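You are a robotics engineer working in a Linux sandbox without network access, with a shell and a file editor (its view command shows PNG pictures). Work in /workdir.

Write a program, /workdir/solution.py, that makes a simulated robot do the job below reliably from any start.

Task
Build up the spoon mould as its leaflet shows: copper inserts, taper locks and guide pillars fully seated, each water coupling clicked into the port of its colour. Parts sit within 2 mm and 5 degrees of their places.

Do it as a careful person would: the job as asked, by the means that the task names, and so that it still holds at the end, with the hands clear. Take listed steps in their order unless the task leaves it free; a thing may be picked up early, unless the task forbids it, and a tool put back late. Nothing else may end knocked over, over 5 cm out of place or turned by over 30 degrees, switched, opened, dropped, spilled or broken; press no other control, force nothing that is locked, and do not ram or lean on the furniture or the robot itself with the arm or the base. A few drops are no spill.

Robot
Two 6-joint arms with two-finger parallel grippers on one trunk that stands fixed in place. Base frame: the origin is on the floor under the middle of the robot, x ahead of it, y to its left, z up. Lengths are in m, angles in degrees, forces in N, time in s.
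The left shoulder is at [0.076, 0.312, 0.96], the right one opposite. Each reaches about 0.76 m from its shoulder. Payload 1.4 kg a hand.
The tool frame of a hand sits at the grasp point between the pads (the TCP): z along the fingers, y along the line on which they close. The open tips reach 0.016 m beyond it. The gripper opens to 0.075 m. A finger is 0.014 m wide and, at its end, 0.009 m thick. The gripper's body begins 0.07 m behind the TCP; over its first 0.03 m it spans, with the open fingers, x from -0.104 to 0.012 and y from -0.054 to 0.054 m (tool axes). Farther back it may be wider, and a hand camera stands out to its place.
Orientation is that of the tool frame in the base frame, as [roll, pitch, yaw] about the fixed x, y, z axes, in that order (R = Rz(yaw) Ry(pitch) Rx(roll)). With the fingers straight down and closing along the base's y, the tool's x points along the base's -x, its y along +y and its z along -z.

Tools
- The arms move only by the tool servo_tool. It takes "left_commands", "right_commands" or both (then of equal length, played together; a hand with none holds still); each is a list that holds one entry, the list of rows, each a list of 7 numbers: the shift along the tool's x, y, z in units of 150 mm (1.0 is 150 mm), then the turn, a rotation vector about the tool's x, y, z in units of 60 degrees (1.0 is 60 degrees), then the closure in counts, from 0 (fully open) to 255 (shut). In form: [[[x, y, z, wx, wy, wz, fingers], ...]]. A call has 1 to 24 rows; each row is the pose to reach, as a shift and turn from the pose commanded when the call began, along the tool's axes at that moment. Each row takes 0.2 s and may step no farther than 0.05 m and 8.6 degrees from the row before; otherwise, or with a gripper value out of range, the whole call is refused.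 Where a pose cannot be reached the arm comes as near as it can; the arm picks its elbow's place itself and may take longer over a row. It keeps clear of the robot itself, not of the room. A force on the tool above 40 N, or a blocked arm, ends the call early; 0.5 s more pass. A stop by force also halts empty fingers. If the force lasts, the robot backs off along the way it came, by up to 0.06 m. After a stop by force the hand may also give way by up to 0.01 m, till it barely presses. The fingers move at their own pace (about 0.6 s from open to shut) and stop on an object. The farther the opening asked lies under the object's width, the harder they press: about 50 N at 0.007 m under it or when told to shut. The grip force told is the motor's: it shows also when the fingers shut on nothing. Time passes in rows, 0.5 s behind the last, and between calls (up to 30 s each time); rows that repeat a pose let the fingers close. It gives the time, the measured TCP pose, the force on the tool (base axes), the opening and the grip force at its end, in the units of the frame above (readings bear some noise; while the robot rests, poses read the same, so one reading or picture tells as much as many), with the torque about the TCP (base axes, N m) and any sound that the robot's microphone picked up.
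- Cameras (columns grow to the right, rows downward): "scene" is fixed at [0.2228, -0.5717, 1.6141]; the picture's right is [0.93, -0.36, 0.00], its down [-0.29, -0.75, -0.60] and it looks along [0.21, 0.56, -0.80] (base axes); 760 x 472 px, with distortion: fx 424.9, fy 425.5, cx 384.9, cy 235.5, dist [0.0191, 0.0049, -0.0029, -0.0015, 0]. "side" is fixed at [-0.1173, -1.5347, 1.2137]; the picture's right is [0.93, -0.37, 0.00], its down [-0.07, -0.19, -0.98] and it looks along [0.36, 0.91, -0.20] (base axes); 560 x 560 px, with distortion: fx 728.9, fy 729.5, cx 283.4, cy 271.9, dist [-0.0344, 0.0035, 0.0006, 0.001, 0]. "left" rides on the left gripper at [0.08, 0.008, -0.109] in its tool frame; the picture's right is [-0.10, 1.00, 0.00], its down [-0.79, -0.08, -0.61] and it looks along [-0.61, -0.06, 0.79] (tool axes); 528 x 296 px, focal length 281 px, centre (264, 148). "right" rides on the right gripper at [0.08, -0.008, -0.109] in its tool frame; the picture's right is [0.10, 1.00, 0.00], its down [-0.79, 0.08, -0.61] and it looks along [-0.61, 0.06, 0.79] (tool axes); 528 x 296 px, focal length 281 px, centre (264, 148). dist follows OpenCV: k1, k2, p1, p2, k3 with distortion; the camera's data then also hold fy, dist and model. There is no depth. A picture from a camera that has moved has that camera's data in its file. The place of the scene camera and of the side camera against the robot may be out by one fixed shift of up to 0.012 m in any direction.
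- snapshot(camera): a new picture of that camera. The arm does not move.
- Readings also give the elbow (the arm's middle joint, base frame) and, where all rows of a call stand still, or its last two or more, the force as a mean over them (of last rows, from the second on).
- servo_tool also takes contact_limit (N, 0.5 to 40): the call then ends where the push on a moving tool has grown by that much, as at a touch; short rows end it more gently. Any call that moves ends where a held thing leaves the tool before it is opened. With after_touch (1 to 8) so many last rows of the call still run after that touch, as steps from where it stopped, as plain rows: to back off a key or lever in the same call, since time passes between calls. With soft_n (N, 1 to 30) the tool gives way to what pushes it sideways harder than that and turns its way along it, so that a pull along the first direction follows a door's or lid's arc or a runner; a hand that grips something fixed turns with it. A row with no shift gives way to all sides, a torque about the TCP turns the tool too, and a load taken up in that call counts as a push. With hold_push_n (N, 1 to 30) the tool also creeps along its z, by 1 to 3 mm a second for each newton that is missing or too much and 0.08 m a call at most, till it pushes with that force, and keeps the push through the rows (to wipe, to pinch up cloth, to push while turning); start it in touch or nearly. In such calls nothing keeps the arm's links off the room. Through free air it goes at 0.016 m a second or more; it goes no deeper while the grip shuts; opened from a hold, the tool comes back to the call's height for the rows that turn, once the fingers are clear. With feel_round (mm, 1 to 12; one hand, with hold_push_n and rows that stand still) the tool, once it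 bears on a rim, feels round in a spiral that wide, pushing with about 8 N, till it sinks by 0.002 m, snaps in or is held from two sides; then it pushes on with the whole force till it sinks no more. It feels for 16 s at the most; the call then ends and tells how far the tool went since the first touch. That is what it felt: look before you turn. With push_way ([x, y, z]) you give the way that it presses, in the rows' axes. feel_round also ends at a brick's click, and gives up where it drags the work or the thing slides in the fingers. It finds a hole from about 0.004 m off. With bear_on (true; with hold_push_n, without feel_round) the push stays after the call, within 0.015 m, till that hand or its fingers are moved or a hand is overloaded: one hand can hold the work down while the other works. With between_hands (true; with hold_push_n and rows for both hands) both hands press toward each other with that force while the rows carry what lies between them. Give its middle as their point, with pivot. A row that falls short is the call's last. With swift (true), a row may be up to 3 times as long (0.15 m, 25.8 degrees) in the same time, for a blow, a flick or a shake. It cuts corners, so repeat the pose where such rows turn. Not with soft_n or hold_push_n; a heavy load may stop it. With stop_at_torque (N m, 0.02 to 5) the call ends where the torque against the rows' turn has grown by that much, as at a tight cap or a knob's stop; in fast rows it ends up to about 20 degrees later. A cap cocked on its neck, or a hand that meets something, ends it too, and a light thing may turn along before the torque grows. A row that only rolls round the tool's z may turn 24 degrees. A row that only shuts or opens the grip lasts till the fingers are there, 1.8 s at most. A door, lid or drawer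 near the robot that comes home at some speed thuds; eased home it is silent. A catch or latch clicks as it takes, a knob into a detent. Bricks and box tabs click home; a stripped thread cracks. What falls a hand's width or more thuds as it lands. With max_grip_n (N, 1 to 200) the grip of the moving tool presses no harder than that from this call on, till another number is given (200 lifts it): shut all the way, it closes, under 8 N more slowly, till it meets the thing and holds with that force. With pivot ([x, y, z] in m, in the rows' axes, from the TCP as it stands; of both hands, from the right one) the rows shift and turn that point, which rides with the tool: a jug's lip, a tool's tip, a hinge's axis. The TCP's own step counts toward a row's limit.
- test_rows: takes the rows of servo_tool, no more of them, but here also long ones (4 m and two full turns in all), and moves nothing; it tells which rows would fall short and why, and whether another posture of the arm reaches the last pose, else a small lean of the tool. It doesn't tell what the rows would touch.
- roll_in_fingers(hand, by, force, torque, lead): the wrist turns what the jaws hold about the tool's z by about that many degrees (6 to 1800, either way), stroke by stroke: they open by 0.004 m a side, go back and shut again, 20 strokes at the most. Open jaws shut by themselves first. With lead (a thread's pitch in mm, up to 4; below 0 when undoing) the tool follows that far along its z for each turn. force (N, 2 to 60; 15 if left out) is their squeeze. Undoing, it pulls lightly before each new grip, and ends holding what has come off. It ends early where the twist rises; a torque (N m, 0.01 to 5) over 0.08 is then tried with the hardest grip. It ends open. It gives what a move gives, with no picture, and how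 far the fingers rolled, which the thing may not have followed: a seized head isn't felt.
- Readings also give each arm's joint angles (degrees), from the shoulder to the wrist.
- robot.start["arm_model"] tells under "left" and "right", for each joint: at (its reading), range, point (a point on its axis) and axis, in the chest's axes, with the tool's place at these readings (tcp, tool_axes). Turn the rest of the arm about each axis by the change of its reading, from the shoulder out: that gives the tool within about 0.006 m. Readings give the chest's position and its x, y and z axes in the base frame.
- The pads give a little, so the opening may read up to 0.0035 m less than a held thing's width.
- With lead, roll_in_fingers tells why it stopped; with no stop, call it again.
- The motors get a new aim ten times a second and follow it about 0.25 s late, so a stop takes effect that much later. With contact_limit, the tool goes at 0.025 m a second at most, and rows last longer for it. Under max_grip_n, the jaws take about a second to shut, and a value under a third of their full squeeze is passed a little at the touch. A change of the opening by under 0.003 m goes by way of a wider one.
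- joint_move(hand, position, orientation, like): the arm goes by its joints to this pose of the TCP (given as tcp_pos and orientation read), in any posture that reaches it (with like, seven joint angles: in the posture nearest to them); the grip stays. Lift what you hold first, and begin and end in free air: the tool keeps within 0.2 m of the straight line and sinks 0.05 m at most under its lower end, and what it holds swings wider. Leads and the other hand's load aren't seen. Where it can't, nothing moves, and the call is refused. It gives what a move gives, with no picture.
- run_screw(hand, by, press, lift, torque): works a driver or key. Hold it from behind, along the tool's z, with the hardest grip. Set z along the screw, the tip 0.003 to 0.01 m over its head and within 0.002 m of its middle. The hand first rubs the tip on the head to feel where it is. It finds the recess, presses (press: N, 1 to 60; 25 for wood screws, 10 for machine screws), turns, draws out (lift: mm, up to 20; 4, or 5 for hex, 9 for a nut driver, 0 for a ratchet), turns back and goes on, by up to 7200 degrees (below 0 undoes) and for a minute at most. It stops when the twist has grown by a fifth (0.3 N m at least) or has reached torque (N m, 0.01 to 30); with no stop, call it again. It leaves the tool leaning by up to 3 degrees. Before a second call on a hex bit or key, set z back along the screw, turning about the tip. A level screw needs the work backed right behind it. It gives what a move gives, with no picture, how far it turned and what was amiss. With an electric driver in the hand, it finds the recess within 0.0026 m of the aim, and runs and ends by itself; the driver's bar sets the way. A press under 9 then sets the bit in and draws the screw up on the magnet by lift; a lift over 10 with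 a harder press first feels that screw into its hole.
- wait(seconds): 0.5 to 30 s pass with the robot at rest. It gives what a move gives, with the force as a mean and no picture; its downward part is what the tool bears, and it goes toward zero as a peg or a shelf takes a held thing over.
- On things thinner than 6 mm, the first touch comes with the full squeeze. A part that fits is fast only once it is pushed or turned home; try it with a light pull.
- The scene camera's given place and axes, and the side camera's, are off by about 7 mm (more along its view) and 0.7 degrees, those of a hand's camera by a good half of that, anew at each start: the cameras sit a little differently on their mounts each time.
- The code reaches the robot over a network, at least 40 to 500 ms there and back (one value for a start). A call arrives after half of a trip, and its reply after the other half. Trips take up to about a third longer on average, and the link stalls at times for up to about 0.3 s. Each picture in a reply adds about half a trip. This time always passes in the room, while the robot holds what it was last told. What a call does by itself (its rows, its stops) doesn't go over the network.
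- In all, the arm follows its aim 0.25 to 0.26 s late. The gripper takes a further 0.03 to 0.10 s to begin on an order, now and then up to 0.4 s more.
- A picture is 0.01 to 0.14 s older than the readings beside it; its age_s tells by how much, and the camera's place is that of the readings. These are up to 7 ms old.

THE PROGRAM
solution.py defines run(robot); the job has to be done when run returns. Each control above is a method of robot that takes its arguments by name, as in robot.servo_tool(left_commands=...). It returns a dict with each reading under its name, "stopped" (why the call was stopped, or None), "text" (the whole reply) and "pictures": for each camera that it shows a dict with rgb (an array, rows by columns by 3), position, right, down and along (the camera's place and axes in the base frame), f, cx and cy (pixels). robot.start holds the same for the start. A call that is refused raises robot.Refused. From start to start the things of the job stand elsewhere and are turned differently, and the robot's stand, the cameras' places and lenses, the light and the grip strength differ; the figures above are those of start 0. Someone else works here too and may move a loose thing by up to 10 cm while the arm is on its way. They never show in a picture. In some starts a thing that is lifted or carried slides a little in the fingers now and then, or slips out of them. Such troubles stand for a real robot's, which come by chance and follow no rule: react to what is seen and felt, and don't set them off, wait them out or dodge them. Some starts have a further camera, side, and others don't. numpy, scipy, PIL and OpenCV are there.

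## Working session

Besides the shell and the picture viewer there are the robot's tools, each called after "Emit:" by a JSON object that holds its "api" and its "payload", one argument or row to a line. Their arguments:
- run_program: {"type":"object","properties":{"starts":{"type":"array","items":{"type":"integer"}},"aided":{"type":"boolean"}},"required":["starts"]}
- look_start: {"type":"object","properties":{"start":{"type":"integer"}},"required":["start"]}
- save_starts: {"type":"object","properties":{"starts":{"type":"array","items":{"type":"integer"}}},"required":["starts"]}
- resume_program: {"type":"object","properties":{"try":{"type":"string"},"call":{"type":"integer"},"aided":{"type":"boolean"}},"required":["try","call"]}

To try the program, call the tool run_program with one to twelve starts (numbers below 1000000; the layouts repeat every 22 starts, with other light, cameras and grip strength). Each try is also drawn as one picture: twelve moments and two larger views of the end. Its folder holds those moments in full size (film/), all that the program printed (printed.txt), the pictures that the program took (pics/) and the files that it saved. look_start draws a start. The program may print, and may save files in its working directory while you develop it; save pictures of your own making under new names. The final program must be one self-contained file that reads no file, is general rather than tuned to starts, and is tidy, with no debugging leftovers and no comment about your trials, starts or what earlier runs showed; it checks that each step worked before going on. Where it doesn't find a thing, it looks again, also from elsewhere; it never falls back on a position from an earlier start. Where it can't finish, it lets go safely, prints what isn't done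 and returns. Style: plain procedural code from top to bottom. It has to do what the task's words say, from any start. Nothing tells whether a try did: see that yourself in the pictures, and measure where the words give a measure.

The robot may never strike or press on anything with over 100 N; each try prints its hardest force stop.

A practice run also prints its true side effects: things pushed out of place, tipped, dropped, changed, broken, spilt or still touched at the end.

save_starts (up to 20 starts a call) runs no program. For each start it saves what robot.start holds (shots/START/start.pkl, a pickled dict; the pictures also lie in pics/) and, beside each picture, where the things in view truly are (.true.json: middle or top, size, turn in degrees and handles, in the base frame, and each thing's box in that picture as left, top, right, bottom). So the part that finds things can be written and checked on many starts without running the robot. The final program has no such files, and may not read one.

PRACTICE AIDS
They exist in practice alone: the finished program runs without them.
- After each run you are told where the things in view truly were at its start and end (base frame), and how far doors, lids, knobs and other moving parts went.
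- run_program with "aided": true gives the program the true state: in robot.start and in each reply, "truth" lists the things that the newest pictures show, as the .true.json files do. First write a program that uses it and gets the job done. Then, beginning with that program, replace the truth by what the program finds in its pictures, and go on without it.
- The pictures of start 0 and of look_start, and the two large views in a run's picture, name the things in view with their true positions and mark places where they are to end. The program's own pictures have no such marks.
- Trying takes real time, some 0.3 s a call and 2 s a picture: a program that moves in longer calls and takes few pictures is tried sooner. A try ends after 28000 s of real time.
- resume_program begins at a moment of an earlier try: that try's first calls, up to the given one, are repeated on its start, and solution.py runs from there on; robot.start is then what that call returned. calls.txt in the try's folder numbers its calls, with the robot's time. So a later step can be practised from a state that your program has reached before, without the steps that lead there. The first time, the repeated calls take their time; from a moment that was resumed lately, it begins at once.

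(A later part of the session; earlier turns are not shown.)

```bash
cd /workdir && wc -l src/*.py && cat src/1_core.py src/2_move.py
```

```text
  196 src/1_core.py
  158 src/2_move.py
  201 src/3_see.py
  149 src/4_mould.py
   80 src/5_parts.py
  175 src/6_room.py
  195 src/7_find.py
  218 src/8_plan.py
  160 src/9_look.py
  406 src/9_work.py
   60 src/9_zdev.py
 1998 total
"""Build up the spoon mould: inserts, taper locks, water couplings, guide pillars.

All planning is done in the mould's own frame: origin in the middle of the plate's top face,
x towards the leaflet, y towards the water ports, z up. Lengths are in metres unless a name
or comment says mm; joint angles are in degrees.
"""
import math
from types import SimpleNamespace as Record

import cv2
import numpy as np
from scipy.ndimage import map_coordinates
from scipy.optimize import least_squares
from scipy.spatial.transform import Rotation

MM = 0.001
PLATE_HEIGHT = 0.78
TABLE = -0.040
UP = np.array([0.0, 0.0, 1.0])

# What is known during one run: the robot, its arms, the parts and the places.
S = Record()


# ---------------------------------------------------------------- geometry

def turn(vector):
    return cv2.Rodrigues(np.asarray(vector, float))[0]


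def turn_vector(R):
    return Rotation.from_matrix(R[:3, :3]).as_rotvec()


def rot_x(degrees):
    return turn([math.radians(degrees), 0, 0])


def rot_y(degrees):
    return turn([0, math.radians(degrees), 0])


def rot_z(degrees):
    return turn([0, 0, math.radians(degrees)])


def frame(R=None, p=(0, 0, 0)):
    M = np.eye(4)
    if R is not None:
        M[:3, :3] = R
    M[:3, 3] = p
    return M


def inverse(M):
    return frame(M[:3, :3].T, -M[:3, :3].T @ M[:3, 3])


def apply(M, points):
    return np.asarray(points) @ M[:3, :3].T + M[:3, 3]


def apply_each(poses, points):
    return points @ poses[:, :3, :3].transpose(0, 2, 1) + poses[:, None, :3, 3]


def shifted(M, by):
    moved = M.copy()
    moved[..., :3, 3] += by
    return moved


def twist(x):
    return frame(turn(x[:3]), x[3:6])


def untwist(M):
    return np.r_[turn_vector(M), M[:3, 3]]


def length(v):
    return np.linalg.norm(v, axis=-1)


def bearing(v):
    return math.degrees(math.atan2(v[1], v[0]))


def lean(M):
    """Angle between a thing's own z axis and the vertical."""
    return math.degrees(math.acos(np.clip(M[2, 2], -1, 1)))


def hand_axes(heading, tilt):
    """Fingers closing level, leaning from straight down towards the heading by tilt."""
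    return rot_z(heading) @ rot_y(-tilt) @ np.diag([-1.0, 1.0, -1.0])


# ---------------------------------------------------------------- arm model

UPPER_ARM, FOREARM, FOREARM_BEND = 0.264, math.hypot(0.245, 0.06), math.atan2(0.06, 0.245)
WRIST_TO_TCP = np.array([0.044, 0.0, 0.1663])
JOINT_LOW = np.array([-140, -80, 22, -83, 10, -113])
JOINT_HIGH = np.array([165, 110, 165, 83, 170, 113])
CAMERA_MOUNT = frame(Rotation.from_matrix([[-0.0977, -0.7871, -0.6091], [0.9952, -0.0773, -0.0598],
                                           [0.0, -0.6120, 0.7909]]).as_matrix(), [0.0803, 0.0077, -0.1089])


def links(side, q):
    """Elbow, wrist and tool pose in the base frame for six joint angles."""
    R = rot_z(-side * q[0])
    shoulder = np.array([0.06, 0.3 * side, 0.96]) + R @ [0.02, 0, 0]
    R = R @ rot_y(q[1])
    elbow = shoulder + R @ [0, 0, UPPER_ARM]
    R = R @ rot_y(q[2] - 90)
    wrist = elbow + R @ [0.245, 0, 0.06]
    R = R @ rot_y(q[3])
    flange = wrist + R @ [0.074, 0, 0]
    R = R @ rot_z(side * (q[4] - 90)) @ rot_x(-side * q[5]) @ rot_y(90)
    return elbow, wrist, frame(R, flange + R @ WRIST_TO_TCP)


def forward(side, q):
    return links(side, q)[2]


def backward(side, M):
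    """Joint angles for one or many tool poses in the base frame; NaN where a pose is out of reach."""
    x, y, z = np.moveaxis(M[..., :3, 3] - M[..., :3, :3] @ WRIST_TO_TCP - [0.06, 0.3 * side, 0.96], -1, 0)
    swing = np.arctan2(y, x)
    c, s, up = np.cos(swing)[..., None], np.sin(swing)[..., None], M[..., 2, :3]
    ahead, aside = c * M[..., 0, :3] + s * M[..., 1, :3], c * M[..., 1, :3] - s * M[..., 0, :3]
    pitch, yaw = np.arctan2(-up[..., 2], ahead[..., 2]), np.arcsin(np.clip(aside[..., 2], -1, 1))
    out, rise = np.hypot(x, y) - 0.02 - 0.074 * np.cos(pitch), z + 0.074 * np.sin(pitch)
    cosine = (out ** 2 + rise ** 2 - UPPER_ARM ** 2 - FOREARM ** 2) / (2 * UPPER_ARM * FOREARM)
    bend = np.arccos(np.where(np.abs(cosine) <= 1, cosine, np.nan))
    q2 = np.arctan2(out, rise) - np.arctan2(FOREARM * np.sin(bend), UPPER_ARM + FOREARM * cosine)
    q3 = bend + FOREARM_BEND
    along = np.cos(pitch) * ahead[..., 0] - np.sin(pitch) * up[..., 0]
    across = np.sin(pitch) * ahead[..., 0] + np.cos(pitch) * up[..., 0]
    roll = np.arctan2(np.cos(yaw) * aside[..., 0] - np.sin(yaw) * along, -across)
    return np.degrees(np.stack([-side * swing, q2, q3, pitch - q2 - q3 + math.pi / 2, math.pi / 2 + side * yaw, -side * roll], -1))


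def droop(q):
    """How far the joints give under the arm's own weight without the readings showing it."""
    upper, fore, hand = np.moveaxis(np.sin(np.radians(np.cumsum(q[..., 1:4], -1))), -1, 0)
    none = np.zeros_like(upper)
    return np.stack([none, 0.56 * upper - 0.55 * fore + 0.12 * hand, 0.88 * fore + 0.1 * hand, 0.31 * hand, none, none], -1)


def unfixed_pose(arm, q):
    return arm.base @ forward(arm.side, q + arm.offset + droop(q + arm.offset)) @ arm.wrist


def tool_pose(arm, q=None):
    """Where the tool truly is, in the mould's frame, at the given or the last read joint angles."""
    return arm.fix @ unfixed_pose(arm, arm.q if q is None else q)


def true_joints(arm, M):
    """Joint readings that put the tool truly at one or many poses, and how far they are from their limits."""
    q = backward(arm.side, inverse(arm.fix @ arm.base) @ M @ inverse(arm.wrist))
    q = q - droop(q) - arm.offset
    return q, np.nan_to_num(np.minimum(q - JOINT_LOW, JOINT_HIGH - q), nan=-1.0)


def joints_for(arm, M):
    """Joint readings that put the tool truly at M, or None."""
    q, spare = true_joints(arm, M)
    return q if spare.min() > 0 else None


def point_rates(arm, q, point):
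    """How a point of the tool moves per degree of each joint (3 by 6)."""
    here = apply(tool_pose(arm, q), point)
    return np.array([apply(tool_pose(arm, q + 0.01 * step), point) - here for step in np.eye(6)]).T / 0.01


def shoulder_of(arm):
    return apply(arm.base, [0.06, 0.3 * arm.side, 0.96])


def other_arm(arm):
    return S.arms[arm is S.arms[0]]


def new_arm(name, side):
    mirror = np.diag([1.0, side, 1.0, 1.0])
    mount = mirror @ CAMERA_MOUNT @ np.diag([side, 1.0, 1.0, 1.0])
    return Record(name=name, side=side, mount=mount, base=None, offset=np.zeros(6), wrist=np.eye(4), fix=np.eye(4),
                  calibration=np.zeros(18), sights=[], reading=np.zeros(6), slack=np.zeros(6), q=None, aim=None,
                  closure=0, width=0.075, table=None, held=None,
                  drag={1: np.array([0.35, 1.6, 1.1, 1.0, 1.1, 1.0]), -1: np.array([0.35, 1.9, 1.1, 1.0, 1.1, 1.0])})


# ---------------------------------------------------------------- moving an arm

# The joints are springs with dry friction: an aim has to lie beyond the wanted angle by the
# joint's drag, and by the give under whatever load the hand bears.
STIFFNESS = np.array([80.0, 80.0, 80.0, 10.0, 10.0, 10.0])
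PLAY = np.array([0.13, 0.11, 0.10, 0.08, 0.12, 0.0])
# How far the hand yields to each newton without the readings showing it.
SAG = 0.0005


def read(reply):
    for arm in S.arms:
        R = Rotation.from_euler('xyz', reply[arm.name + '_orientation'], degrees=True).as_matrix()
        q = backward(arm.side, frame(R, reply[arm.name + '_tcp_pos']))
        q = q if q[2] > 35 else np.delete(reply[arm.name + '_joint angles'], 2)
        arm.slack = np.clip(arm.slack + q - arm.reading, -PLAY, PLAY)
        arm.reading, arm.q, arm.width = q, q - arm.slack, reply[arm.name + '_gripper_width']
    return reply


def joint_move(arm, q):
    """Go to joint angles by the robot's own joint move, which also puts the aim at a known place."""
    M = forward(arm.side, q)
    angles = Rotation.from_matrix(M[:3, :3]).as_euler('xyz', degrees=True)
    read(S.robot.joint_move(hand=arm.name, position=M[:3, 3].tolist(), orientation=angles.tolist(),
                            like=np.insert(q, 2, 0).tolist()))
    arm.aim = q


def drive(arm, aims):
    """Play a list of joint aims, a row each or more where the step is long. Raises if stopped or if the part is lost."""
    steps, last = [], arm.aim
    for aim in aims:
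        for count in range(1, 200):
            part = [last + (aim - last) * i / count for i in range(count + 1)]
            poses = [forward(arm.side, q) for q in part]
            moves = np.array([untwist(inverse(a) @ b) for a, b in zip(poses, poses[1:])])
            if length(moves[:, 3:]).max() < 0.048 and length(moves[:, :3]).max() < math.radians(8.3):
                break
        steps += part[1:]
        last = aim
    for first in range(0, len(steps), 24):
        batch = steps[first:first + 24]
        back = inverse(forward(arm.side, arm.aim))
        moves = [untwist(back @ forward(arm.side, q)) for q in batch]
        rows = [(m[3:] / 0.15).tolist() + (m[:3] / math.radians(60)).tolist() + [arm.closure] for m in moves]
        reply = read(S.robot.servo_tool(**{arm.name + '_commands': [rows]}))
        arm.aim = batch[-1]
        S.heard += ' '.join(line for line in reply['text'].splitlines() if line.startswith('heard'))
        S.log.append(('drive', arm.name, arm.aim, arm.reading, reply[arm.name + '_ft_force'], reply['time_s'], reply['stopped'])); said(reply) #DEV
        if reply['stopped']:
            arm.aim = None
            raise RuntimeError(f"the {arm.name} arm was stopped: {reply['stopped']}")
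        if arm.held is not None and not holding(arm):
            raise RuntimeError(f'the part has left the {arm.name} hand')


def holding(arm):
    return arm.held is not None and arm.width > 0.55 * arm.held.width


def give(arm, q, push=0.0, point=(0, 0, 0)):
    """Extra joint aim that carries the held part and pushes a point of the tool down by push newtons."""
    torque = -push * point_rates(arm, q, point)[2] if push else np.zeros(6)
    if arm.held is not None:
        torque = torque + arm.held.shape.weight * point_rates(arm, q, arm.held.in_hand[:3, 3])[2]
    return np.degrees(np.degrees(torque) / STIFFNESS)


def most_push(arm, q, point):
    """The hardest push down that keeps the aim so near to the tool that the robot does not take it for blocked."""
    return 10 * 0.12 / length(point_rates(arm, q, (0, 0, 0)) @ (give(arm, q, 10, point) - give(arm, q)))


def drag(arm, way):
    return (arm.drag[1] * (1 + way) - arm.drag[-1] * (1 - way)) / 2


def follow(arm, path, learning=0.3):
    """Move through joint angles, leading each joint by its drag, and learn the drag from where it ends."""
    aims, last, way, run = [], arm.q, np.zeros(6), np.zeros(6)
    for q in path:
        step = q - last
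        moves = np.abs(step) > 0.12
        run = np.where(moves & (np.sign(step) != way), 0, run) + np.abs(step) * moves
        way = np.where(moves, np.sign(step), way)
        last = np.where(moves, q, last)
        aims.append(last + drag(arm, way) + give(arm, q))
    drive(arm, aims + aims[-1:])
    arm.slack = np.where(run > 0.5, way * PLAY, arm.slack)
    arm.q = arm.reading - arm.slack
    short = (last - arm.q) * way
    S.log.append(('follow', arm.name, last, aims[-1], arm.q, way, run, arm.held and arm.held.shape.weight)) #DEV
    for sign in (1, -1):
        learn = (way == sign) & (run > 1.0) & (np.abs(short) < 1.5)
        arm.drag[sign] = np.clip(arm.drag[sign] + learning * short * learn, 0.1, 3.0)


def joint_line(start, end, step=7.0):
    count = max(1, math.ceil(np.abs(end - start).max() / step))
    return [start + (end - start) * i / count for i in range(1, count + 1)]


def reach_near(arm, M):
    """Joint angles for a pose, with the hand leaning a little otherwise if that is what it takes; or None."""
    for extra in (0, 1, 2, 4, 7, 10, 14, 19, 25, -5, -10, -20):
        q = joints_for(arm, M @ frame(rot_y(-extra)))
        if q is not None:
            return q
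    return None


def reach(arm, M):
    q = reach_near(arm, M)
    if q is None:
        raise RuntimeError(f'a pose is out of the {arm.name} arm\'s reach')
    return q


def straight(arm, start, end, step=0.012):
    """Joint angles along a straight way between two tool poses."""
    move = untwist(inverse(start) @ end)
    count = max(1, math.ceil(max(length(move[3:]) / step, length(move[:3]) / 0.08)))
    return [reach(arm, start @ twist(move * i / count)) for i in range(1, count + 1)]


def closure_for(width):
    return int(np.clip(round(255 * (1 - width / 0.075)), 0, 255))


def set_grip(arm, width):
    arm.closure = closure_for(width)
    drive(arm, [arm.aim])


def settle(arm, point, target):
    """Aim a point of the tool with the two light wrist joints, so that the shoulder alone lowers it onto the target.

    Returns the joint angles at the target. Each try backs off and comes in from the same side.
    """
    bias, tries = np.zeros(6), np.zeros(6)
    side = np.r_[0, 0, 0, np.sign(point_rates(arm, arm.q, point)[2, 3:5]), 0]
    for tolerance in np.r_[np.linspace(0.6, 1.3, 10) * MM, math.inf]:
        q = arm.q.copy()
        for _ in range(2):
            rates = point_rates(arm, q, point)
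            q[[1, 3, 4]] += np.linalg.solve(rates[:, [1, 3, 4]], target - apply(tool_pose(arm, q), point))
        miss = rates * np.where(side != 0, q - arm.q, 0)
        S.log.append(('settle', arm.name, length(miss.sum(1)) / MM)); S.settles.append(round(float(length(miss.sum(1)) / MM), 1)) #DEV
        if length(miss.sum(1)) < tolerance:
            return q
        moves = length(miss.T) > tolerance / 2
        above = np.where(moves, q, arm.q)
        follow(arm, [above + moves * (bias + share * side) for share in (1.0, 1.3, 0.6, 0)], learning=0)
        tries += moves
        bias += moves * (above - arm.q) / (tries + 0.3)
```

```bash
cd /workdir && cat src/8_plan.py
```

```text
# ---------------------------------------------------------------- choosing grips and moves

GRIP_POINT = np.array([0.002, 0.0, 0.011])
# Grips from the side: height of the pads' middle and the part's width there (mm), and what the grip costs.
COUPLING_GRIPS = [(23.5, 19, 0), (29, 19, 2), (41.5, 9, 4)]
SIDE_GRIPS = {'insert': [(13, 62, 0), (24.3, 62, 0), (13, 38, 0), (24.3, 38, 0)], 'red': COUPLING_GRIPS, 'blue': COUPLING_GRIPS,
              'lock': [(18.5, 26, 0), (23, 26, 2), (31, 23, 5), (34, 23, 8)],
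              'pillar': [(45, 16, 0), (54, 16, 0.3), (64, 16, 2), (70, 16, 6)],
              'thick': [(45, 20, 0), (54, 20, 0.3), (64, 20, 2), (70, 20, 6)]}
# How deep the hand has to take a part before it lets go, and what it costs not to take it all the way.
RELEASE_DEPTHS = {'insert': [(0.002, 0), (-0.002, 5)], 'lock': [(0.006, 0), (0.001, 3), (-0.003, 6)],
                  'red': [(0.014, 0), (0.006, 4)], 'blue': [(0.014, 0), (0.006, 4)],
                  'pillar': [(0.026, 0), (0.012, 4)], 'thick': [(0.026, 0), (0.012, 4)]}
FIELD_LOW, FIELD_STEP, FIELD_SIZE = np.array([-0.46, -0.60, -0.048]), 0.004, (205, 290, 76)


def distance_field(things, field=None):
    """A grid of the distances to the nearest thing, up to 3 cm."""
    field = np.full(FIELD_SIZE, 0.03, np.float32) if field is None else field.copy()
    for thing in things:
        extent = np.abs(thing.inward[:3, :3].T) @ thing.half + 0.034
        low, high = (np.clip((thing.middle + way * extent - FIELD_LOW) / FIELD_STEP, 0, FIELD_SIZE).astype(int) for way in (-1, 1))
        for first in range(low[0], high[0], 12):
            cells = (slice(first, min(first + 12, high[0])), *map(slice, low[1:], high[1:]))
            field[cells] = np.minimum(field[cells], distances(thing, FIELD_LOW + FIELD_STEP * np.moveaxis(np.mgrid[cells], 0, -1)))
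    return field


def field_without(part):
    return distance_field(bodies(part), S.field)


def room(field, poses, points, floor=TABLE):
    """For each pose, the smallest distance of these points to the table or a thing."""
    least = np.empty(len(poses))
    for first in range(0, len(poses), 200):
        placed = apply_each(poses[first:first + 200], points)
        near = placed[..., 2] - floor
        cells = np.clip((placed - FIELD_LOW) / FIELD_STEP, 0, np.subtract(FIELD_SIZE, 1))
        close = field[tuple(np.moveaxis(cells.astype(int), -1, 0))] < 0.029
        near[close] = np.minimum(near[close], map_coordinates(field, cells[close].T, order=1))
        least[first:first + 200] = near.min(1)
    return np.minimum(least, 0.03)


def hold_at(R, height):
    """The hand's pose in a part's frame, with the middle of the pads on its axis at this height (mm)."""
    return frame(R, UP * height * MM - R @ GRIP_POINT)


def spun(kind, hold, stops):
    """The hand's poses that give the same hold, turned about the part's axis."""
    return np.array([hold] if kind == 'insert' else [frame(rot_z(spin)) @ hold for spin in np.arange(0, 360, 7.5 if stops else 15)])


def grips_for(kind, stops):
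    """The ways to hold a part; the more stops on the table are allowed, the more unusual ways."""
    grips, own = [], part_blocks(Record(kind=kind, shape=SHAPES[kind], pose=np.eye(4)))
    tilts = np.r_[-40:35:5, 35:78:2.5 if stops else 5]
    tilts = np.r_[tilts, -180:-40:10, 80:180:10] if stops > 1 else tilts
    for height, width, cost in SIDE_GRIPS[kind]:
        for tilt in tilts:
            for spin in {62: (90, -90), 38: (0, 180)}.get(width, (0,)):
                hold = hold_at(hand_axes(spin, tilt), height)
                if clearance(apply(hold, fingers_at(width * MM + 0.002)), own, floor=-1) > -0.001 and (-45 < tilt < 80 or cost != 2):
                    grips.append(Record(holds=spun(kind, hold, stops), width=width * MM, cost=cost))
                    grips[-1].note = (spin, float(tilt), height) #DEV
    if stops > 1 and kind in ('lock', 'red', 'blue'):
        for way in (90, -90):
            hold = hold_at(rot_y(90) @ rot_z(way), SHAPES[kind].height / MM / 2)
            grips.append(Record(holds=spun(kind, hold, stops), width=SHAPES[kind].height, cost=4))
            grips[-1].note = 'ends' #DEV
    return grips


def strain(arm, hands, width, field):
    """How awkward each pose of the hand is: near to things, to the end of the reach or to a failure. Infinite if impossible."""
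    cost = np.full(len(hands), np.inf)
    good = np.flatnonzero((np.abs(hands[:, 2, 1]) < 0.2) & (hands[:, 2, 2] < -0.2))
    q, spare = true_joints(arm, hands[good])
    good, q, spare = (x[spare.min(1) > 0] for x in (good, q, spare))
    fingers = room(field, hands[good], fingers_at(width), TABLE - 0.006) / MM
    good, q, spare, fingers = (x[fingers > -2.5] for x in (good, q, spare, fingers))
    body = room(field, hands[good], BODY_POINTS * MM) / MM
    terms = [(10 - fingers) / 5, (3 - fingers) / 1.2, (25 - body) / 10, (7 - body) / 2, (55 - q[:, 2]) / 15,
             np.maximum(0, 12 - spare[:, [0, 1, 3, 4, 5]]).sum(1) / 6, np.abs(hands[good, 2, 1]) / 0.15]
    cost[good] = (np.maximum(terms, 0) ** 2).sum(0) + np.where(body < -1, np.inf, 0)
    for failed in S.failures:
        change = hands[good] - failed
        cost[good] += 3 * np.exp(-(change[:, :3, :3] ** 2).sum((1, 2)) / 0.3 - (length(change[:, :3, 3]) / 0.012) ** 2)
    return cost


def grip_strains(poses, grips, wanted, field, every=1):
    """Strain and best hold for each pose of a part, arm and wanted grip, of every so many holds."""
    cost = np.full((len(poses), 2, len(grips)), np.inf)
    spin = np.zeros(cost.shape, int)
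    for g, grip in enumerate(grips):
        hands = poses[:, None] @ grip.holds[::every]
        for a in np.flatnonzero(wanted[:, g]):
            each = strain(S.arms[a], hands.reshape(-1, 4, 4), min(0.075, grip.width + 0.010), field).reshape(hands.shape[:2])
            cost[:, a, g], spin[:, a, g] = each.min(1), every * each.argmin(1)
    return cost, spin


def seat_costs(place, grips, wanted, field):
    """Cost, best hold and depth of seating a part, for each arm and grip."""
    depths, extras = np.array(RELEASE_DEPTHS[place.kind]).T
    poses = np.array([shifted(mouth_pose(place), -UP * depth) for depth in depths])
    cost, spin = grip_strains(poses, grips, wanted, field)
    tilts = np.array([180 - lean(grip.holds[0]) for grip in grips])
    cost += extras[:, None, None] + np.abs(tilts - 20) / 40
    for a, arm in enumerate(S.arms):
        for g in np.flatnonzero(np.isfinite(cost[:, a]).any(0)):
            above = shifted(mouth_pose(place), UP * 0.025) @ grips[g].holds[spin[:, a, g]]
            cost[true_joints(arm, above)[1].min(1) <= 0, a, g] = np.inf
    best = cost.argmin(0)
    return cost.min(0), np.take_along_axis(spin, best[None], 0)[0], depths[best]


def spare_poses(kind, fallen, field, shunned):
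    """Poses in which a part may be set down on the free table before the robot, and what each costs."""
    spots = np.array([frame(p=(x, y, TABLE)) for x in (-0.19, -0.163, -0.135, -0.09, -0.05) for y in np.arange(-0.35, 0.281, 0.035)])
    spots = spots[[all(length((spot[:3, 3] - point)[:2]) > 0.05 for point in shunned) for spot in spots]]
    poses = []
    for posture in rests(kind, False) + [pose for pose in rests(kind, True) if fallen and 80 < lean(pose) < 100]:
        posture = shifted(posture, -apply(posture, UP * SHAPES[kind].height / 2) * [1, 1, 0])
        poses.append((spots if lean(posture) < 20 else spots[len(poses) % 3::3]) @ posture)
    poses = np.vstack(poses)
    gap = room(field, poses, SHAPES[kind].points, -1)
    return poses[gap > 0.012], (0.03 - gap[gap > 0.012]) / 0.012


def pick_costs(part, grips, field):
    """Cost and best hold of picking up a part, for each arm and grip."""
    cost, spin = grip_strains(part.pose[None], grips, np.full((2, len(grips)), part.in_hand is None), field)
    return cost[0] + [grip.cost for grip in grips], spin[0]


def best_move(part, place, field, stops, shunned=()):
    """The first move of the cheapest way for a part into a place, or without one just out of the way.

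    It may take up to so many stops on the table, which keep away from the shunned points.
    """
    grips = grips_for(part.kind, stops)
    if part.in_hand is not None:
        grips.append(Record(holds=spun(part.kind, inverse(part.in_hand), stops), width=part.width, cost=0))
        grips[-1].note = 'held' #DEV
    pick, pick_spin = pick_costs(part, grips, field)
    pick[[arm.held is part for arm in S.arms], -1] = 0
    wanted = np.isfinite(pick) | (stops > 0)
    onward, spin, depth = seat_costs(place, grips, wanted, field) if place else np.zeros((3, 2, len(grips)))
    goal = np.tile(mouth_pose(place) if place else np.eye(4), (2, len(grips), 1, 1))
    best = Record(cost=math.inf)
    for stop in range(0 if place else 1, stops + 1):
        if stop == 1:
            poses, pose_cost = spare_poses(part.kind, stops > 1, field, shunned)
            wanted = (pick < pick.min() + 8) | (onward < onward.min() + 4) & (place is not None) | (stops > 1)
            table, table_spin = grip_strains(poses, grips, wanted, field, 4)
        if stop:
            pause = (table + onward + [grip.cost for grip in grips]).min((1, 2)) + pose_cost + (8 if part.kind in ('red', 'blue') else 4)
            choice = (table + pause[:, None, None]).argmin(0)
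            onward, spin = (np.take_along_axis(x, choice[None], 0)[0] for x in (table + pause[:, None, None], table_spin))
            goal = poses[choice]
        total = pick + onward
        a, g = np.unravel_index(total.argmin(), total.shape)
        if total[a, g] < best.cost:
            hold = grips[g].holds[pick_spin[a, g]]
            best = Record(cost=total[a, g], arm=S.arms[a], part=part, place=None if stop else place, depth=depth[a, g], hold=hold,
                          width=grips[g].width, goal=goal[a, g] @ grips[g].holds[spin[a, g]] @ inverse(hold))
            best.note = (stop, grips[g].note, round(float(pick[a, g]), 1), round(float(onward[a, g]), 1)) #DEV
        if best.cost < pick.min() + 6 + 4 * stop or not np.isfinite(pick).any() or not np.isfinite(onward).any():
            break
    return best


def stops_for(part):
    return 3 if part.fallen else 1


def clearing_move(part, place, cost):
    """A move that takes another loose part out of the way, if that is what makes this one so hard."""
    others = [other for other in loose_parts() if other is not part]
    move = best_move(part, place, distance_field(bodies(part, *others), S.field), stops_for(part))
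    if not others or not move.cost < cost - 8:
        return None
    points = np.vstack([apply(pose @ move.hold, hand_points(move.width + 0.010)) for pose in (part.pose, move.goal)])
    blocker = min(others, key=lambda other: clearance(points, part_blocks(other), 1, -1))
    move = best_move(blocker, None, field_without(blocker), stops_for(blocker), points[::25])
    return move if move.cost < cost else None


def choose_move(place):
    """The best next move towards filling a place, or None."""
    parts = held_parts() or [part for part in loose_parts() if part.kind == place.kind]
    best = Record(cost=math.inf)
    for direct in (True, False):
        for part in parts if best.cost > 6 else []:
            move = best_move(part, place, field_without(part), 0 if direct else stops_for(part))
            move.cost += part.takes
            best = move if move.cost < best.cost else best
    if best.cost > 14 and parts and not held_parts():
        best = clearing_move(best.part if best.cost < math.inf else parts[0], place, best.cost) or best
    return best if best.cost < math.inf else None


def shut_in(part):
    """Whether the parts that are seated before it would make a part much harder to pick up."""
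    last = max(i for i, place in enumerate(S.places) if place.kind == part.kind)
    seated = [Record(kind=place.kind, shape=SHAPES[place.kind], pose=seat_pose(place)) for place in S.places[:last]]
    field = field_without(part)
    later = distance_field([body for other in seated for body in part_blocks(other)], field)
    if pick_costs(part, grips_for(part.kind, 0), later)[0].min() < 5:
        return False
    grips = grips_for(part.kind, stops_for(part))
    return pick_costs(part, grips, later)[0].min() > pick_costs(part, grips, field)[0].min() + 4
```

```bash
cd /workdir && cat src/9_work.py
```

```text
# ---------------------------------------------------------------- taking and seating a part

def see_held(arm, views):
    """Fits of the held part: as it sat in the fingers, and as it sits if it has slid."""
    part, hand = arm.held, tool_pose(arm)
    axes, pose = hand @ frame(p=GRIP_POINT), hand @ part.in_hand
    outline = open_outline(part.shape, pose, [block(np.eye(4), *box) for box in (PLATE, MANIFOLD)])
    moves = move_grid(axes, 0, 0, 0, span(0.002, 0.002), 0, span(0.002, 0.002))
    steady = search(views, outline, pose, moves, axes, [0.4, 0.4 * len(views) ** 2, 0.4, 0.0015, 0.001, 0.0015], 2)
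    moves = move_grid(axes, 0, span(36, 4), 0, span(0.018, 0.002), 0, span(0.018, 0.002))
    slid = search(views, outline, pose, moves, axes, [1, 3, 1, 0.003, 0.001, 0.003], 3)
    note('   held', *[x for f in (steady, slid) for x in (round(f.share, 2), f.count, untwist(inverse(axes) @ f.pose @ inverse(pose) @ axes) * np.repeat([57.3, 1000], 3))]); mark(views, part, steady.pose) #DEV
    steady.slid, slid.slid = False, True
    return slid if slid.share > steady.share + 0.15 and slid.count > 0.6 * steady.count else steady


def see_loose(part, views):
    """Correct a resting part's pose by new views of it. False if it is not there."""
    axes, outline = frame(p=apply(part.pose, heart(part.kind))), open_outline(part.shape, part.pose, scenery(part))
    tip, turns = 2 if part.fallen else 0.1, span(8, 4) if part.kind == 'insert' or part.fallen else 0
    spread = [tip, tip, 2, 0.0015, 0.0015, 0.0007 if views[0].placed else 0.0015]
    steady = fit(views, outline, part.pose, axes, spread, (6, 4, 3, 2, 2))
    moved = search(views, outline, part.pose, move_grid(axes, 0, 0, turns, span(0.012, 0.002), span(0.012, 0.002), 0), axes, spread, 3)
    found = moved if moved.share > steady.share + 0.15 else steady
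    colour = colour_share(views, part.kind, found.pose[None], scenery(part))[0]
    note('   loose', round(steady.share, 2), round(moved.share, 2), found.count, round(colour, 2), (found.pose - part.pose)[:3, 3] / MM, [bool(v.placed) for v in views]); mark(views, part, found.pose) #DEV
    there = found.share > 0.55 and found.count > 15 and (colour > 0.2 or COLOURS[part.kind][0] == STEEL)
    part.pose = found.pose if there else part.pose
    return there


def see_in_place(part, place, views):
    """How far a part stands above its seat, or None if it is not seen in its place."""
    depth, seat = SEAT_DEPTH[part.kind], seat_pose(place)
    whole = open_outline(part.shape, seat, scenery(part))
    moves = move_grid(seat, 0, 0, 0, 0, 0, np.arange(-0.001, depth + 0.003, 0.001))
    tip = 1.5 if part.kind == 'insert' else 0.3
    found = search(views, lambda eye: whole(eye)[whole(eye)[:, 2] > depth / MM - 0.1], seat, moves, seat, [tip, tip, 0.3, 0.0003, 0.0003, 0.003], 3)
    rise = (apply(found.pose, part.shape.points) - apply(seat, part.shape.points))[:, 2].mean()
    note('   in place', round(found.share, 2), found.count, 'rise', round(rise / MM, 1), 'lean', round(lean(found.pose), 1), (found.pose - seat)[:2, 3] / MM, [bool(v.placed) for v in views]); mark(views, part, found.pose) #DEV
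    if found.share < 0.6 or found.count < 15 or length((found.pose - seat)[:2, 3]) > 0.003:
        return None
    part.pose, part.fallen = found.pose, False
    return rise


def standoff(arm, hand, part):
    """A pose of the open hand above and behind its grip, clear of the part and with the part in view."""
    rise = max(0.035, apply(part.pose, part.shape.points)[:, 2].max() - apply(hand, fingers_at(0))[:, 2].min() + 0.012)
    points, things = hand_points(0.075 * (1 - arm.closure / 255)), scenery(part)
    least = min(0.008, 0.8 * clearance(apply(hand, points), things, floor=-1))
    for share in (1.0, 0.5, 0.0):
        way = UP * rise - hand[:3, 2] * [1, 1, 0] * 0.045 * share
        if min(clearance(apply(shifted(hand, way * step), points), things, floor=-1) for step in (0.25, 0.5, 0.75, 1)) > least:
            break
    return shifted(hand, way)


def close_in(arm, hand, tolerance):
    """Bring the open fingers round a part; back off and come again until they are where they should be."""
    before, bias = tool_pose(arm), np.zeros(6)
    for attempt in range(4):
        path = straight(arm, tool_pose(arm), hand)
        follow(arm, [q + bias for q in path], learning=0)
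        miss = apply(tool_pose(arm), GRIP_POINT) - apply(hand, GRIP_POINT)
        miss = np.abs([miss @ np.cross(hand[:3, 1], UP), miss @ hand[:3, 1], miss[2]])
        note('   at grip', miss / MM) #DEV
        if (miss < np.array(tolerance) * (1 + 0.25 * attempt)).all():
            return
        bias += 0.8 * (path[-1] - arm.q)
        follow(arm, [q + bias for q in straight(arm, hand, shifted(hand, (before - hand)[:3, 3] * 0.7))], learning=0)
    raise RuntimeError('the fingers did not get to the part')


def take(move):
    """Grip a part. False if it is not where it was."""
    arm, part = move.arm, move.part
    arm.closure = closure_for(opening_for(move.width))
    travel(arm, standoff(arm, part.pose @ move.hold, part))
    planned = part.pose
    if not see_loose(part, [placed_view(arm, part)]):
        lose(part)
        return False
    if length((part.pose - planned)[:3, 3]) > 0.008:
        return False
    part.takes += 1
    close_in(arm, part.pose @ move.hold, (0.004, 0.003, 0.0013) if part.kind == 'insert' else (0.0025, 0.003, 0.002))
    pads = frame(p=GRIP_POINT)
    error = untwist(inverse(pads) @ inverse(tool_pose(arm)) @ part.pose @ move.hold @ pads)
    set_grip(arm, 0)
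    note('   shut', arm.width) #DEV
    if not 0.6 * move.width < arm.width < move.width + 0.007:
        raise RuntimeError('the fingers did not close on the part')
    part.in_hand = pads @ twist(error * [0, 1, 0, 1, 0, 1]) @ inverse(pads) @ inverse(move.hold)
    arm.held, part.width = part, arm.width
    return True


def rise(arm, height):
    follow(arm, straight(arm, tool_pose(arm), shifted(tool_pose(arm), UP * height), 0.02))


def hover(arm, hand, point, height):
    """Bring a point of the hand this far above where it is to go, last by the shoulder alone."""
    q = reach(arm, hand)
    lift = np.array([0, 1, 0, 0, 0, 0]) / point_rates(arm, q, point)[2, 1]
    high = tool_pose(arm, q + lift * (height + 0.03))
    travel(arm, high)
    q = reach(arm, high)
    follow(arm, [q - lift * drop for drop in (0.012, 0.022, 0.03)])


def lower(arm, point, target):
    """Aim a point of the hand with the wrist, and let the shoulder lower it onto the target."""
    drop, start = settle(arm, point, target)[1] - arm.q[1], arm.q.copy()
    follow(arm, [start + [0, x, 0, 0, 0, 0] for x in (0.3 * drop, 0.6 * drop, drop, drop + 0.4, drop + 0.8)], learning=0)


def push(arm, hand, point, forces):
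    """Go straight to a pose and push a point of the hand down with one force after another, stirring a little.

    Yields how far the point is still above where it should be.
    """
    path = straight(arm, tool_pose(arm), hand, 0.005)
    follow(arm, path, learning=0)
    base = arm.aim
    for force in forces:
        force = min(force, most_push(arm, path[-1], point))
        aim = base + give(arm, path[-1], force, point) - give(arm, path[-1])
        stir = [aim + [0, 0, 0, a, b, 0] for a, b in ((0, 2), (2, 0), (0, -2), (-2, 0), (0, 0), (0, 0))]
        drive(arm, [(arm.aim + aim) / 2] + stir)
        short = apply(tool_pose(arm), point) - apply(hand, point)
        note(f'   push {force}', short / MM, S.log[-1][4]) #DEV
        yield short[2] + 0.0004 * force


def relax(arm):
    drive(arm, [(arm.aim + arm.q) / 2, arm.q])


def let_go(arm):
    """Open the fingers, draw back and return a view of the part."""
    part = arm.held
    relax(arm)
    arm.held, part.in_hand = None, None
    set_grip(arm, min(0.075, part.width + 0.011))
    follow(arm, straight(arm, tool_pose(arm), standoff(arm, tool_pose(arm), part)))
    return placed_view(arm, part)


def helper_view(arm, target):
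    """A view of the held part from the side, by the other hand's camera."""
    helper, hand = other_arm(arm), tool_pose(arm)
    helper.closure = 0
    M = viewpoint(helper, target, 0.32, 30, heading=bearing(hand[:3, 2] - hand[:3, 0]) + arm.side * 75)
    if M is None:
        return []
    travel(helper, M)
    view = placed_view(helper)
    park(helper)
    return [view] if view.placed else []


def bring(move, helped):
    """Carry the part over its goal and see how it sits in the fingers. False if that calls for a new plan."""
    arm, part, planned = move.arm, move.part, move.part.in_hand
    hover(arm, move.goal @ inverse(planned), planned[:3, 3], 0.02 if part.kind == 'insert' else 0.015)
    views = [placed_view(arm)]
    note('   hover', (part.pose - move.goal)[:3, 3] / MM, bool(views[0].placed), untwist(inverse(tool_pose(arm)) @ inverse(arm.fix) @ tool_pose(arm)) * np.repeat([57.3, 1000], 3)) #DEV
    found = see_held(arm, views)
    if helped or found.slid or found.share < 0.55:
        found = see_held(arm, views + helper_view(arm, move.goal[:3, 3] + UP * 0.02))
    if found.share < 0.45:
        raise RuntimeError('the part is not seen in the fingers')
    part.pose, part.in_hand = found.pose, inverse(tool_pose(arm)) @ found.pose
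    change = untwist(inverse(planned) @ part.in_hand)
    return length(change[:2]) < math.radians(3.5) and length(change[3:]) < 0.006


def set_down(move):
    arm, part = move.arm, move.part
    for short in push(arm, shifted(move.goal, -UP * 0.001) @ inverse(part.in_hand), part.in_hand[:3, 3], (2, 4, 6)):
        if short < 0.002:
            break
    part.pose, part.fallen = move.goal, lean(move.goal) > 20
    part.takes -= 1
    if not see_loose(part, [let_go(arm)]):
        lose(part)


def free_depth(move):
    """How deep the hand can take the part into its place before it meets something."""
    part, things = move.part, scenery(move.part)
    for depth in np.arange(SEAT_DEPTH[part.kind], move.depth, -0.001):
        hand = shifted(move.goal, -UP * depth) @ inverse(part.in_hand)
        if clearance(apply(hand, fingers_at(part.width + 0.011)), things) > 0.001 and clearance(apply(hand, BODY_POINTS * MM), things) > 0.005:
            return depth
    return move.depth


def seat(move):
    """Put the held part into its place and let go. False if it missed the opening and is still in the fingers."""
    arm, part, place = move.arm, move.part, move.place
    foot, depth = part.in_hand[:3, 3], free_depth(move)
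    aside = [(0, 0), (0, 0), (2, 0), (-2, 0), (0, 2), (0, -2)][place.misses % 6]
    S.settles = [] #DEV
    lower(arm, foot, (place.mouth + [*aside, 0]) * MM)
    note('   settle', S.settles, 'down', apply(tool_pose(arm), foot) / MM - place.mouth, 'lean', round(lean(tool_pose(arm) @ part.in_hand), 1), 'depth', round(depth / MM)) #DEV
    first = min(depth, 0.008)
    S.heard = ''
    entered = any(short < max(first - 0.0035, 0.0015) for short in push(arm, shifted(move.goal, -UP * first) @ inverse(part.in_hand), foot, (2, 5, 9)))
    if not entered:
        place.misses += 1
        rise(arm, 0.03)
        return False
    if depth > first + 0.001:
        coupling = part.kind in ('red', 'blue')
        forces = (8, 13, 19, 26) if coupling else (3, 7)
        for short in push(arm, shifted(move.goal, -UP * depth) @ inverse(part.in_hand), foot, forces):
            if 'snap' in S.heard if coupling else short < 0.0015:
                break
    relax(arm)
    if depth > 0.004 and 'snap' not in S.heard:
        view = placed_view(arm)
        found = see_held(arm, [view])
        note('   inside', found.pose[:3, 3] / MM - place.mouth, bool(view.placed)) #DEV
        if view.placed and found.share > 0.55 and found.pose[2, 3] > move.goal[2, 3] - 0.001:
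            place.misses += 1
            rise(arm, 0.03)
            return False
    part.pose = shifted(move.goal, -UP * depth)
    check_seat(part, place, let_go(arm))
    return True


def check_seat(part, place, view):
    """See whether a part is home, and press it home if it is not."""
    coupling = part.kind in ('red', 'blue')
    for force in (10, 18, 28, 0):
        views = [view] if view and view.placed else []
        level = views and abs(bearing([length((view.pose - part.pose)[:2, 3]), view.pose[2, 3] - 0.02])) < 38
        height = see_in_place(part, place, views) if level else None
        for swing in (-20, 30):
            if height is None or height > 0.0012:
                views += look_at(place.mouth * MM + UP * 0.01, 0.2, 28, [swing], part)
                height = see_in_place(part, place, views) if views else None
        if height is None:
            lose(part)
            return
        if height < 0.0015 and (not coupling or 'snap' in S.heard or force < 20):
            part.seated, place.part = True, part
            return
        view = press(part, force) if force else None


def press(part, force):
    """Press on a part's top with the shut fingertips. Returns a view of it afterwards, or None if it is out of reach."""
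    top, field = apply(part.pose, UP * part.shape.height), distance_field(bodies(part), S.field)
    tip = np.array([0.005, 0.0, 0.016])
    tilts, headings = (x.ravel() for x in np.meshgrid(range(0, 66, 5), range(0, 360, 15)))
    hands = np.array([frame(hand_axes(heading, tilt), top) @ frame(p=-tip) for tilt, heading in zip(tilts, headings)])
    costs = np.array([strain(arm, shifted(hands, -UP * 0.004), 0, field) + np.abs(tilts - 15) / 20 for arm in S.arms])
    if costs.min() == math.inf:
        return None
    arm, hand = S.arms[costs.min(1).argmin()], hands[costs.min(0).argmin()]
    arm.closure = 255
    hover(arm, hand, tip, 0.015)
    placed_view(arm, part)
    lower(arm, tip, top)
    list(push(arm, shifted(hand, -UP * 0.004), tip, (force / 2, force)))
    relax(arm)
    rise(arm, 0.02)
    arm.closure = closure_for(0.05)
    follow(arm, straight(arm, tool_pose(arm), standoff(arm, hand, part)))
    return placed_view(arm, part)


def recover():
    """After a stop or a slip: bring the aims back to the arms, open empty hands and lift them clear."""
    for arm in S.arms:
        if arm.aim is None:
            read(S.robot.wait(seconds=1))
            joint_move(arm, np.clip(arm.reading, JOINT_LOW, JOINT_HIGH))
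        if arm.held is not None and not holding(arm):
            arm.held.pose = tool_pose(arm) @ arm.held.in_hand
            lose(arm.held)
            arm.held = None
        if arm.held is None and tool_pose(arm)[2, 3] < 0.1:
            set_grip(arm, min(0.075, arm.width + 0.012))
        if tool_pose(arm)[2, 3] < 0.1:
            rise(arm, 0.04)


def carry_out(move):
    arm, part = move.arm, move.part
    note('MOVE', part.kind, part.pose[:2, 3] / MM, '->', move.goal[:2, 3] / MM, arm.name, round(move.cost, 1), move.note) #DEV
    if (arm.held or take(move)) and bring(move, move.place is not None and move.place.misses > 0):
        seat(move) if move.place else set_down(move)


def held_parts():
    return [arm.held for arm in S.arms if arm.held]


def attempt(step, *arguments):
    """Do a step, after getting clear if the last one went wrong. Returns what it returns, or None if it goes wrong."""
    try:
        if S.trouble:
            recover()
        S.trouble = False
        return step(*arguments)
    except (RuntimeError, S.robot.Refused) as trouble:
        print('Trying again:', trouble)
        S.trouble = True
        return None


def work_on(place):
    """One step towards filling a place. True if it is filled or nothing is left to try."""
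    if lost_parts() and not held_parts():
        search_table([])
    move = choose_move(place)
    if move is not None:
        carry_out(move)
    return move is None or place.part is not None


def empty_hands():
    """One step towards setting a held part down on the table. True once the hands are empty."""
    for part in held_parts():
        move = best_move(part, None, distance_field(bodies(part), S.field), 2)
        if move.cost < math.inf:
            carry_out(move)
    return not held_parts()


def repeat(step, times, *arguments):
    return any(attempt(step, *arguments) for _ in range(times))


def fill(place):
    repeat(work_on, 16, place)
    repeat(empty_hands, 4)


def inspect():
    """Look the mould over from both sides, and see to any part that is not home."""
    views = [view for y in (0.07, -0.07) for view in look_at(np.array([0, y, 0.01]), 0.26, 30, (-25, 25))]
    for place in [place for place in S.places if place.part]:
        part = place.part
        height = see_in_place(part, place, views)
        if height is None or height > 0.0015:
            part.seated, place.part, S.heard = False, None, 'snap'
            check_seat(part, place, None)
    return True


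def clear_hands():
    for arm in S.arms:
        park(arm)
    return True


def begin(robot):
    S.robot, S.places, S.arms = robot, new_places(), [new_arm('left', 1), new_arm('right', -1)]
    S.parts = [Record(kind=place.kind, shape=SHAPES[place.kind], pose=None, in_hand=None, width=0.0, fallen=False, seated=False,
                      takes=0, last_spot=None) for place in S.places]
    S.heard, S.trouble, S.caution = '', False, 0.045
    S.leaflet = frame(rot_y(LEAFLET_LEAN), (0.125, -0.04, TABLE))
    S.log, S.views, S.settles, S.clock = [], [], [], 0 #DEV
    read(robot.start)


def get_ready():
    mould = locate_mould()
    if mould is None:
        return False
    S.base = inverse(frame(rot_z(bearing(mould[:3, 0])), [*mould[:2, 3], PLATE_HEIGHT]))
    for arm in S.arms:
        calibrate(arm)
        joint_move(arm, rest_joints(arm))
    views = survey(S.arms[0]) + survey(S.arms[1])
    S.leaflet = find_leaflet(views)
    S.field = distance_field(fixtures())
    note('leaflet', S.log[-1][1:], 'mould', mould[:3, 3], [len(a.sights) for a in S.arms]) #DEV
    surveyed() #DEV
    search_table(views)
    S.caution = 0.03
    return True


def run(robot):
    begin(robot)
    if not get_ready():
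        print('Not done: the mould was not found.')
        return
    for _ in range(2):
        for place in S.places:
            if place.part is None:
                fill(place)
        repeat(inspect, 2)
        if all(place.part for place in S.places):
            break
    repeat(clear_hands, 3)
    empty = [place.kind for place in S.places if place.part is None]
    print('Not done: ' + ', '.join(empty) if empty else 'The mould is built up.')
```

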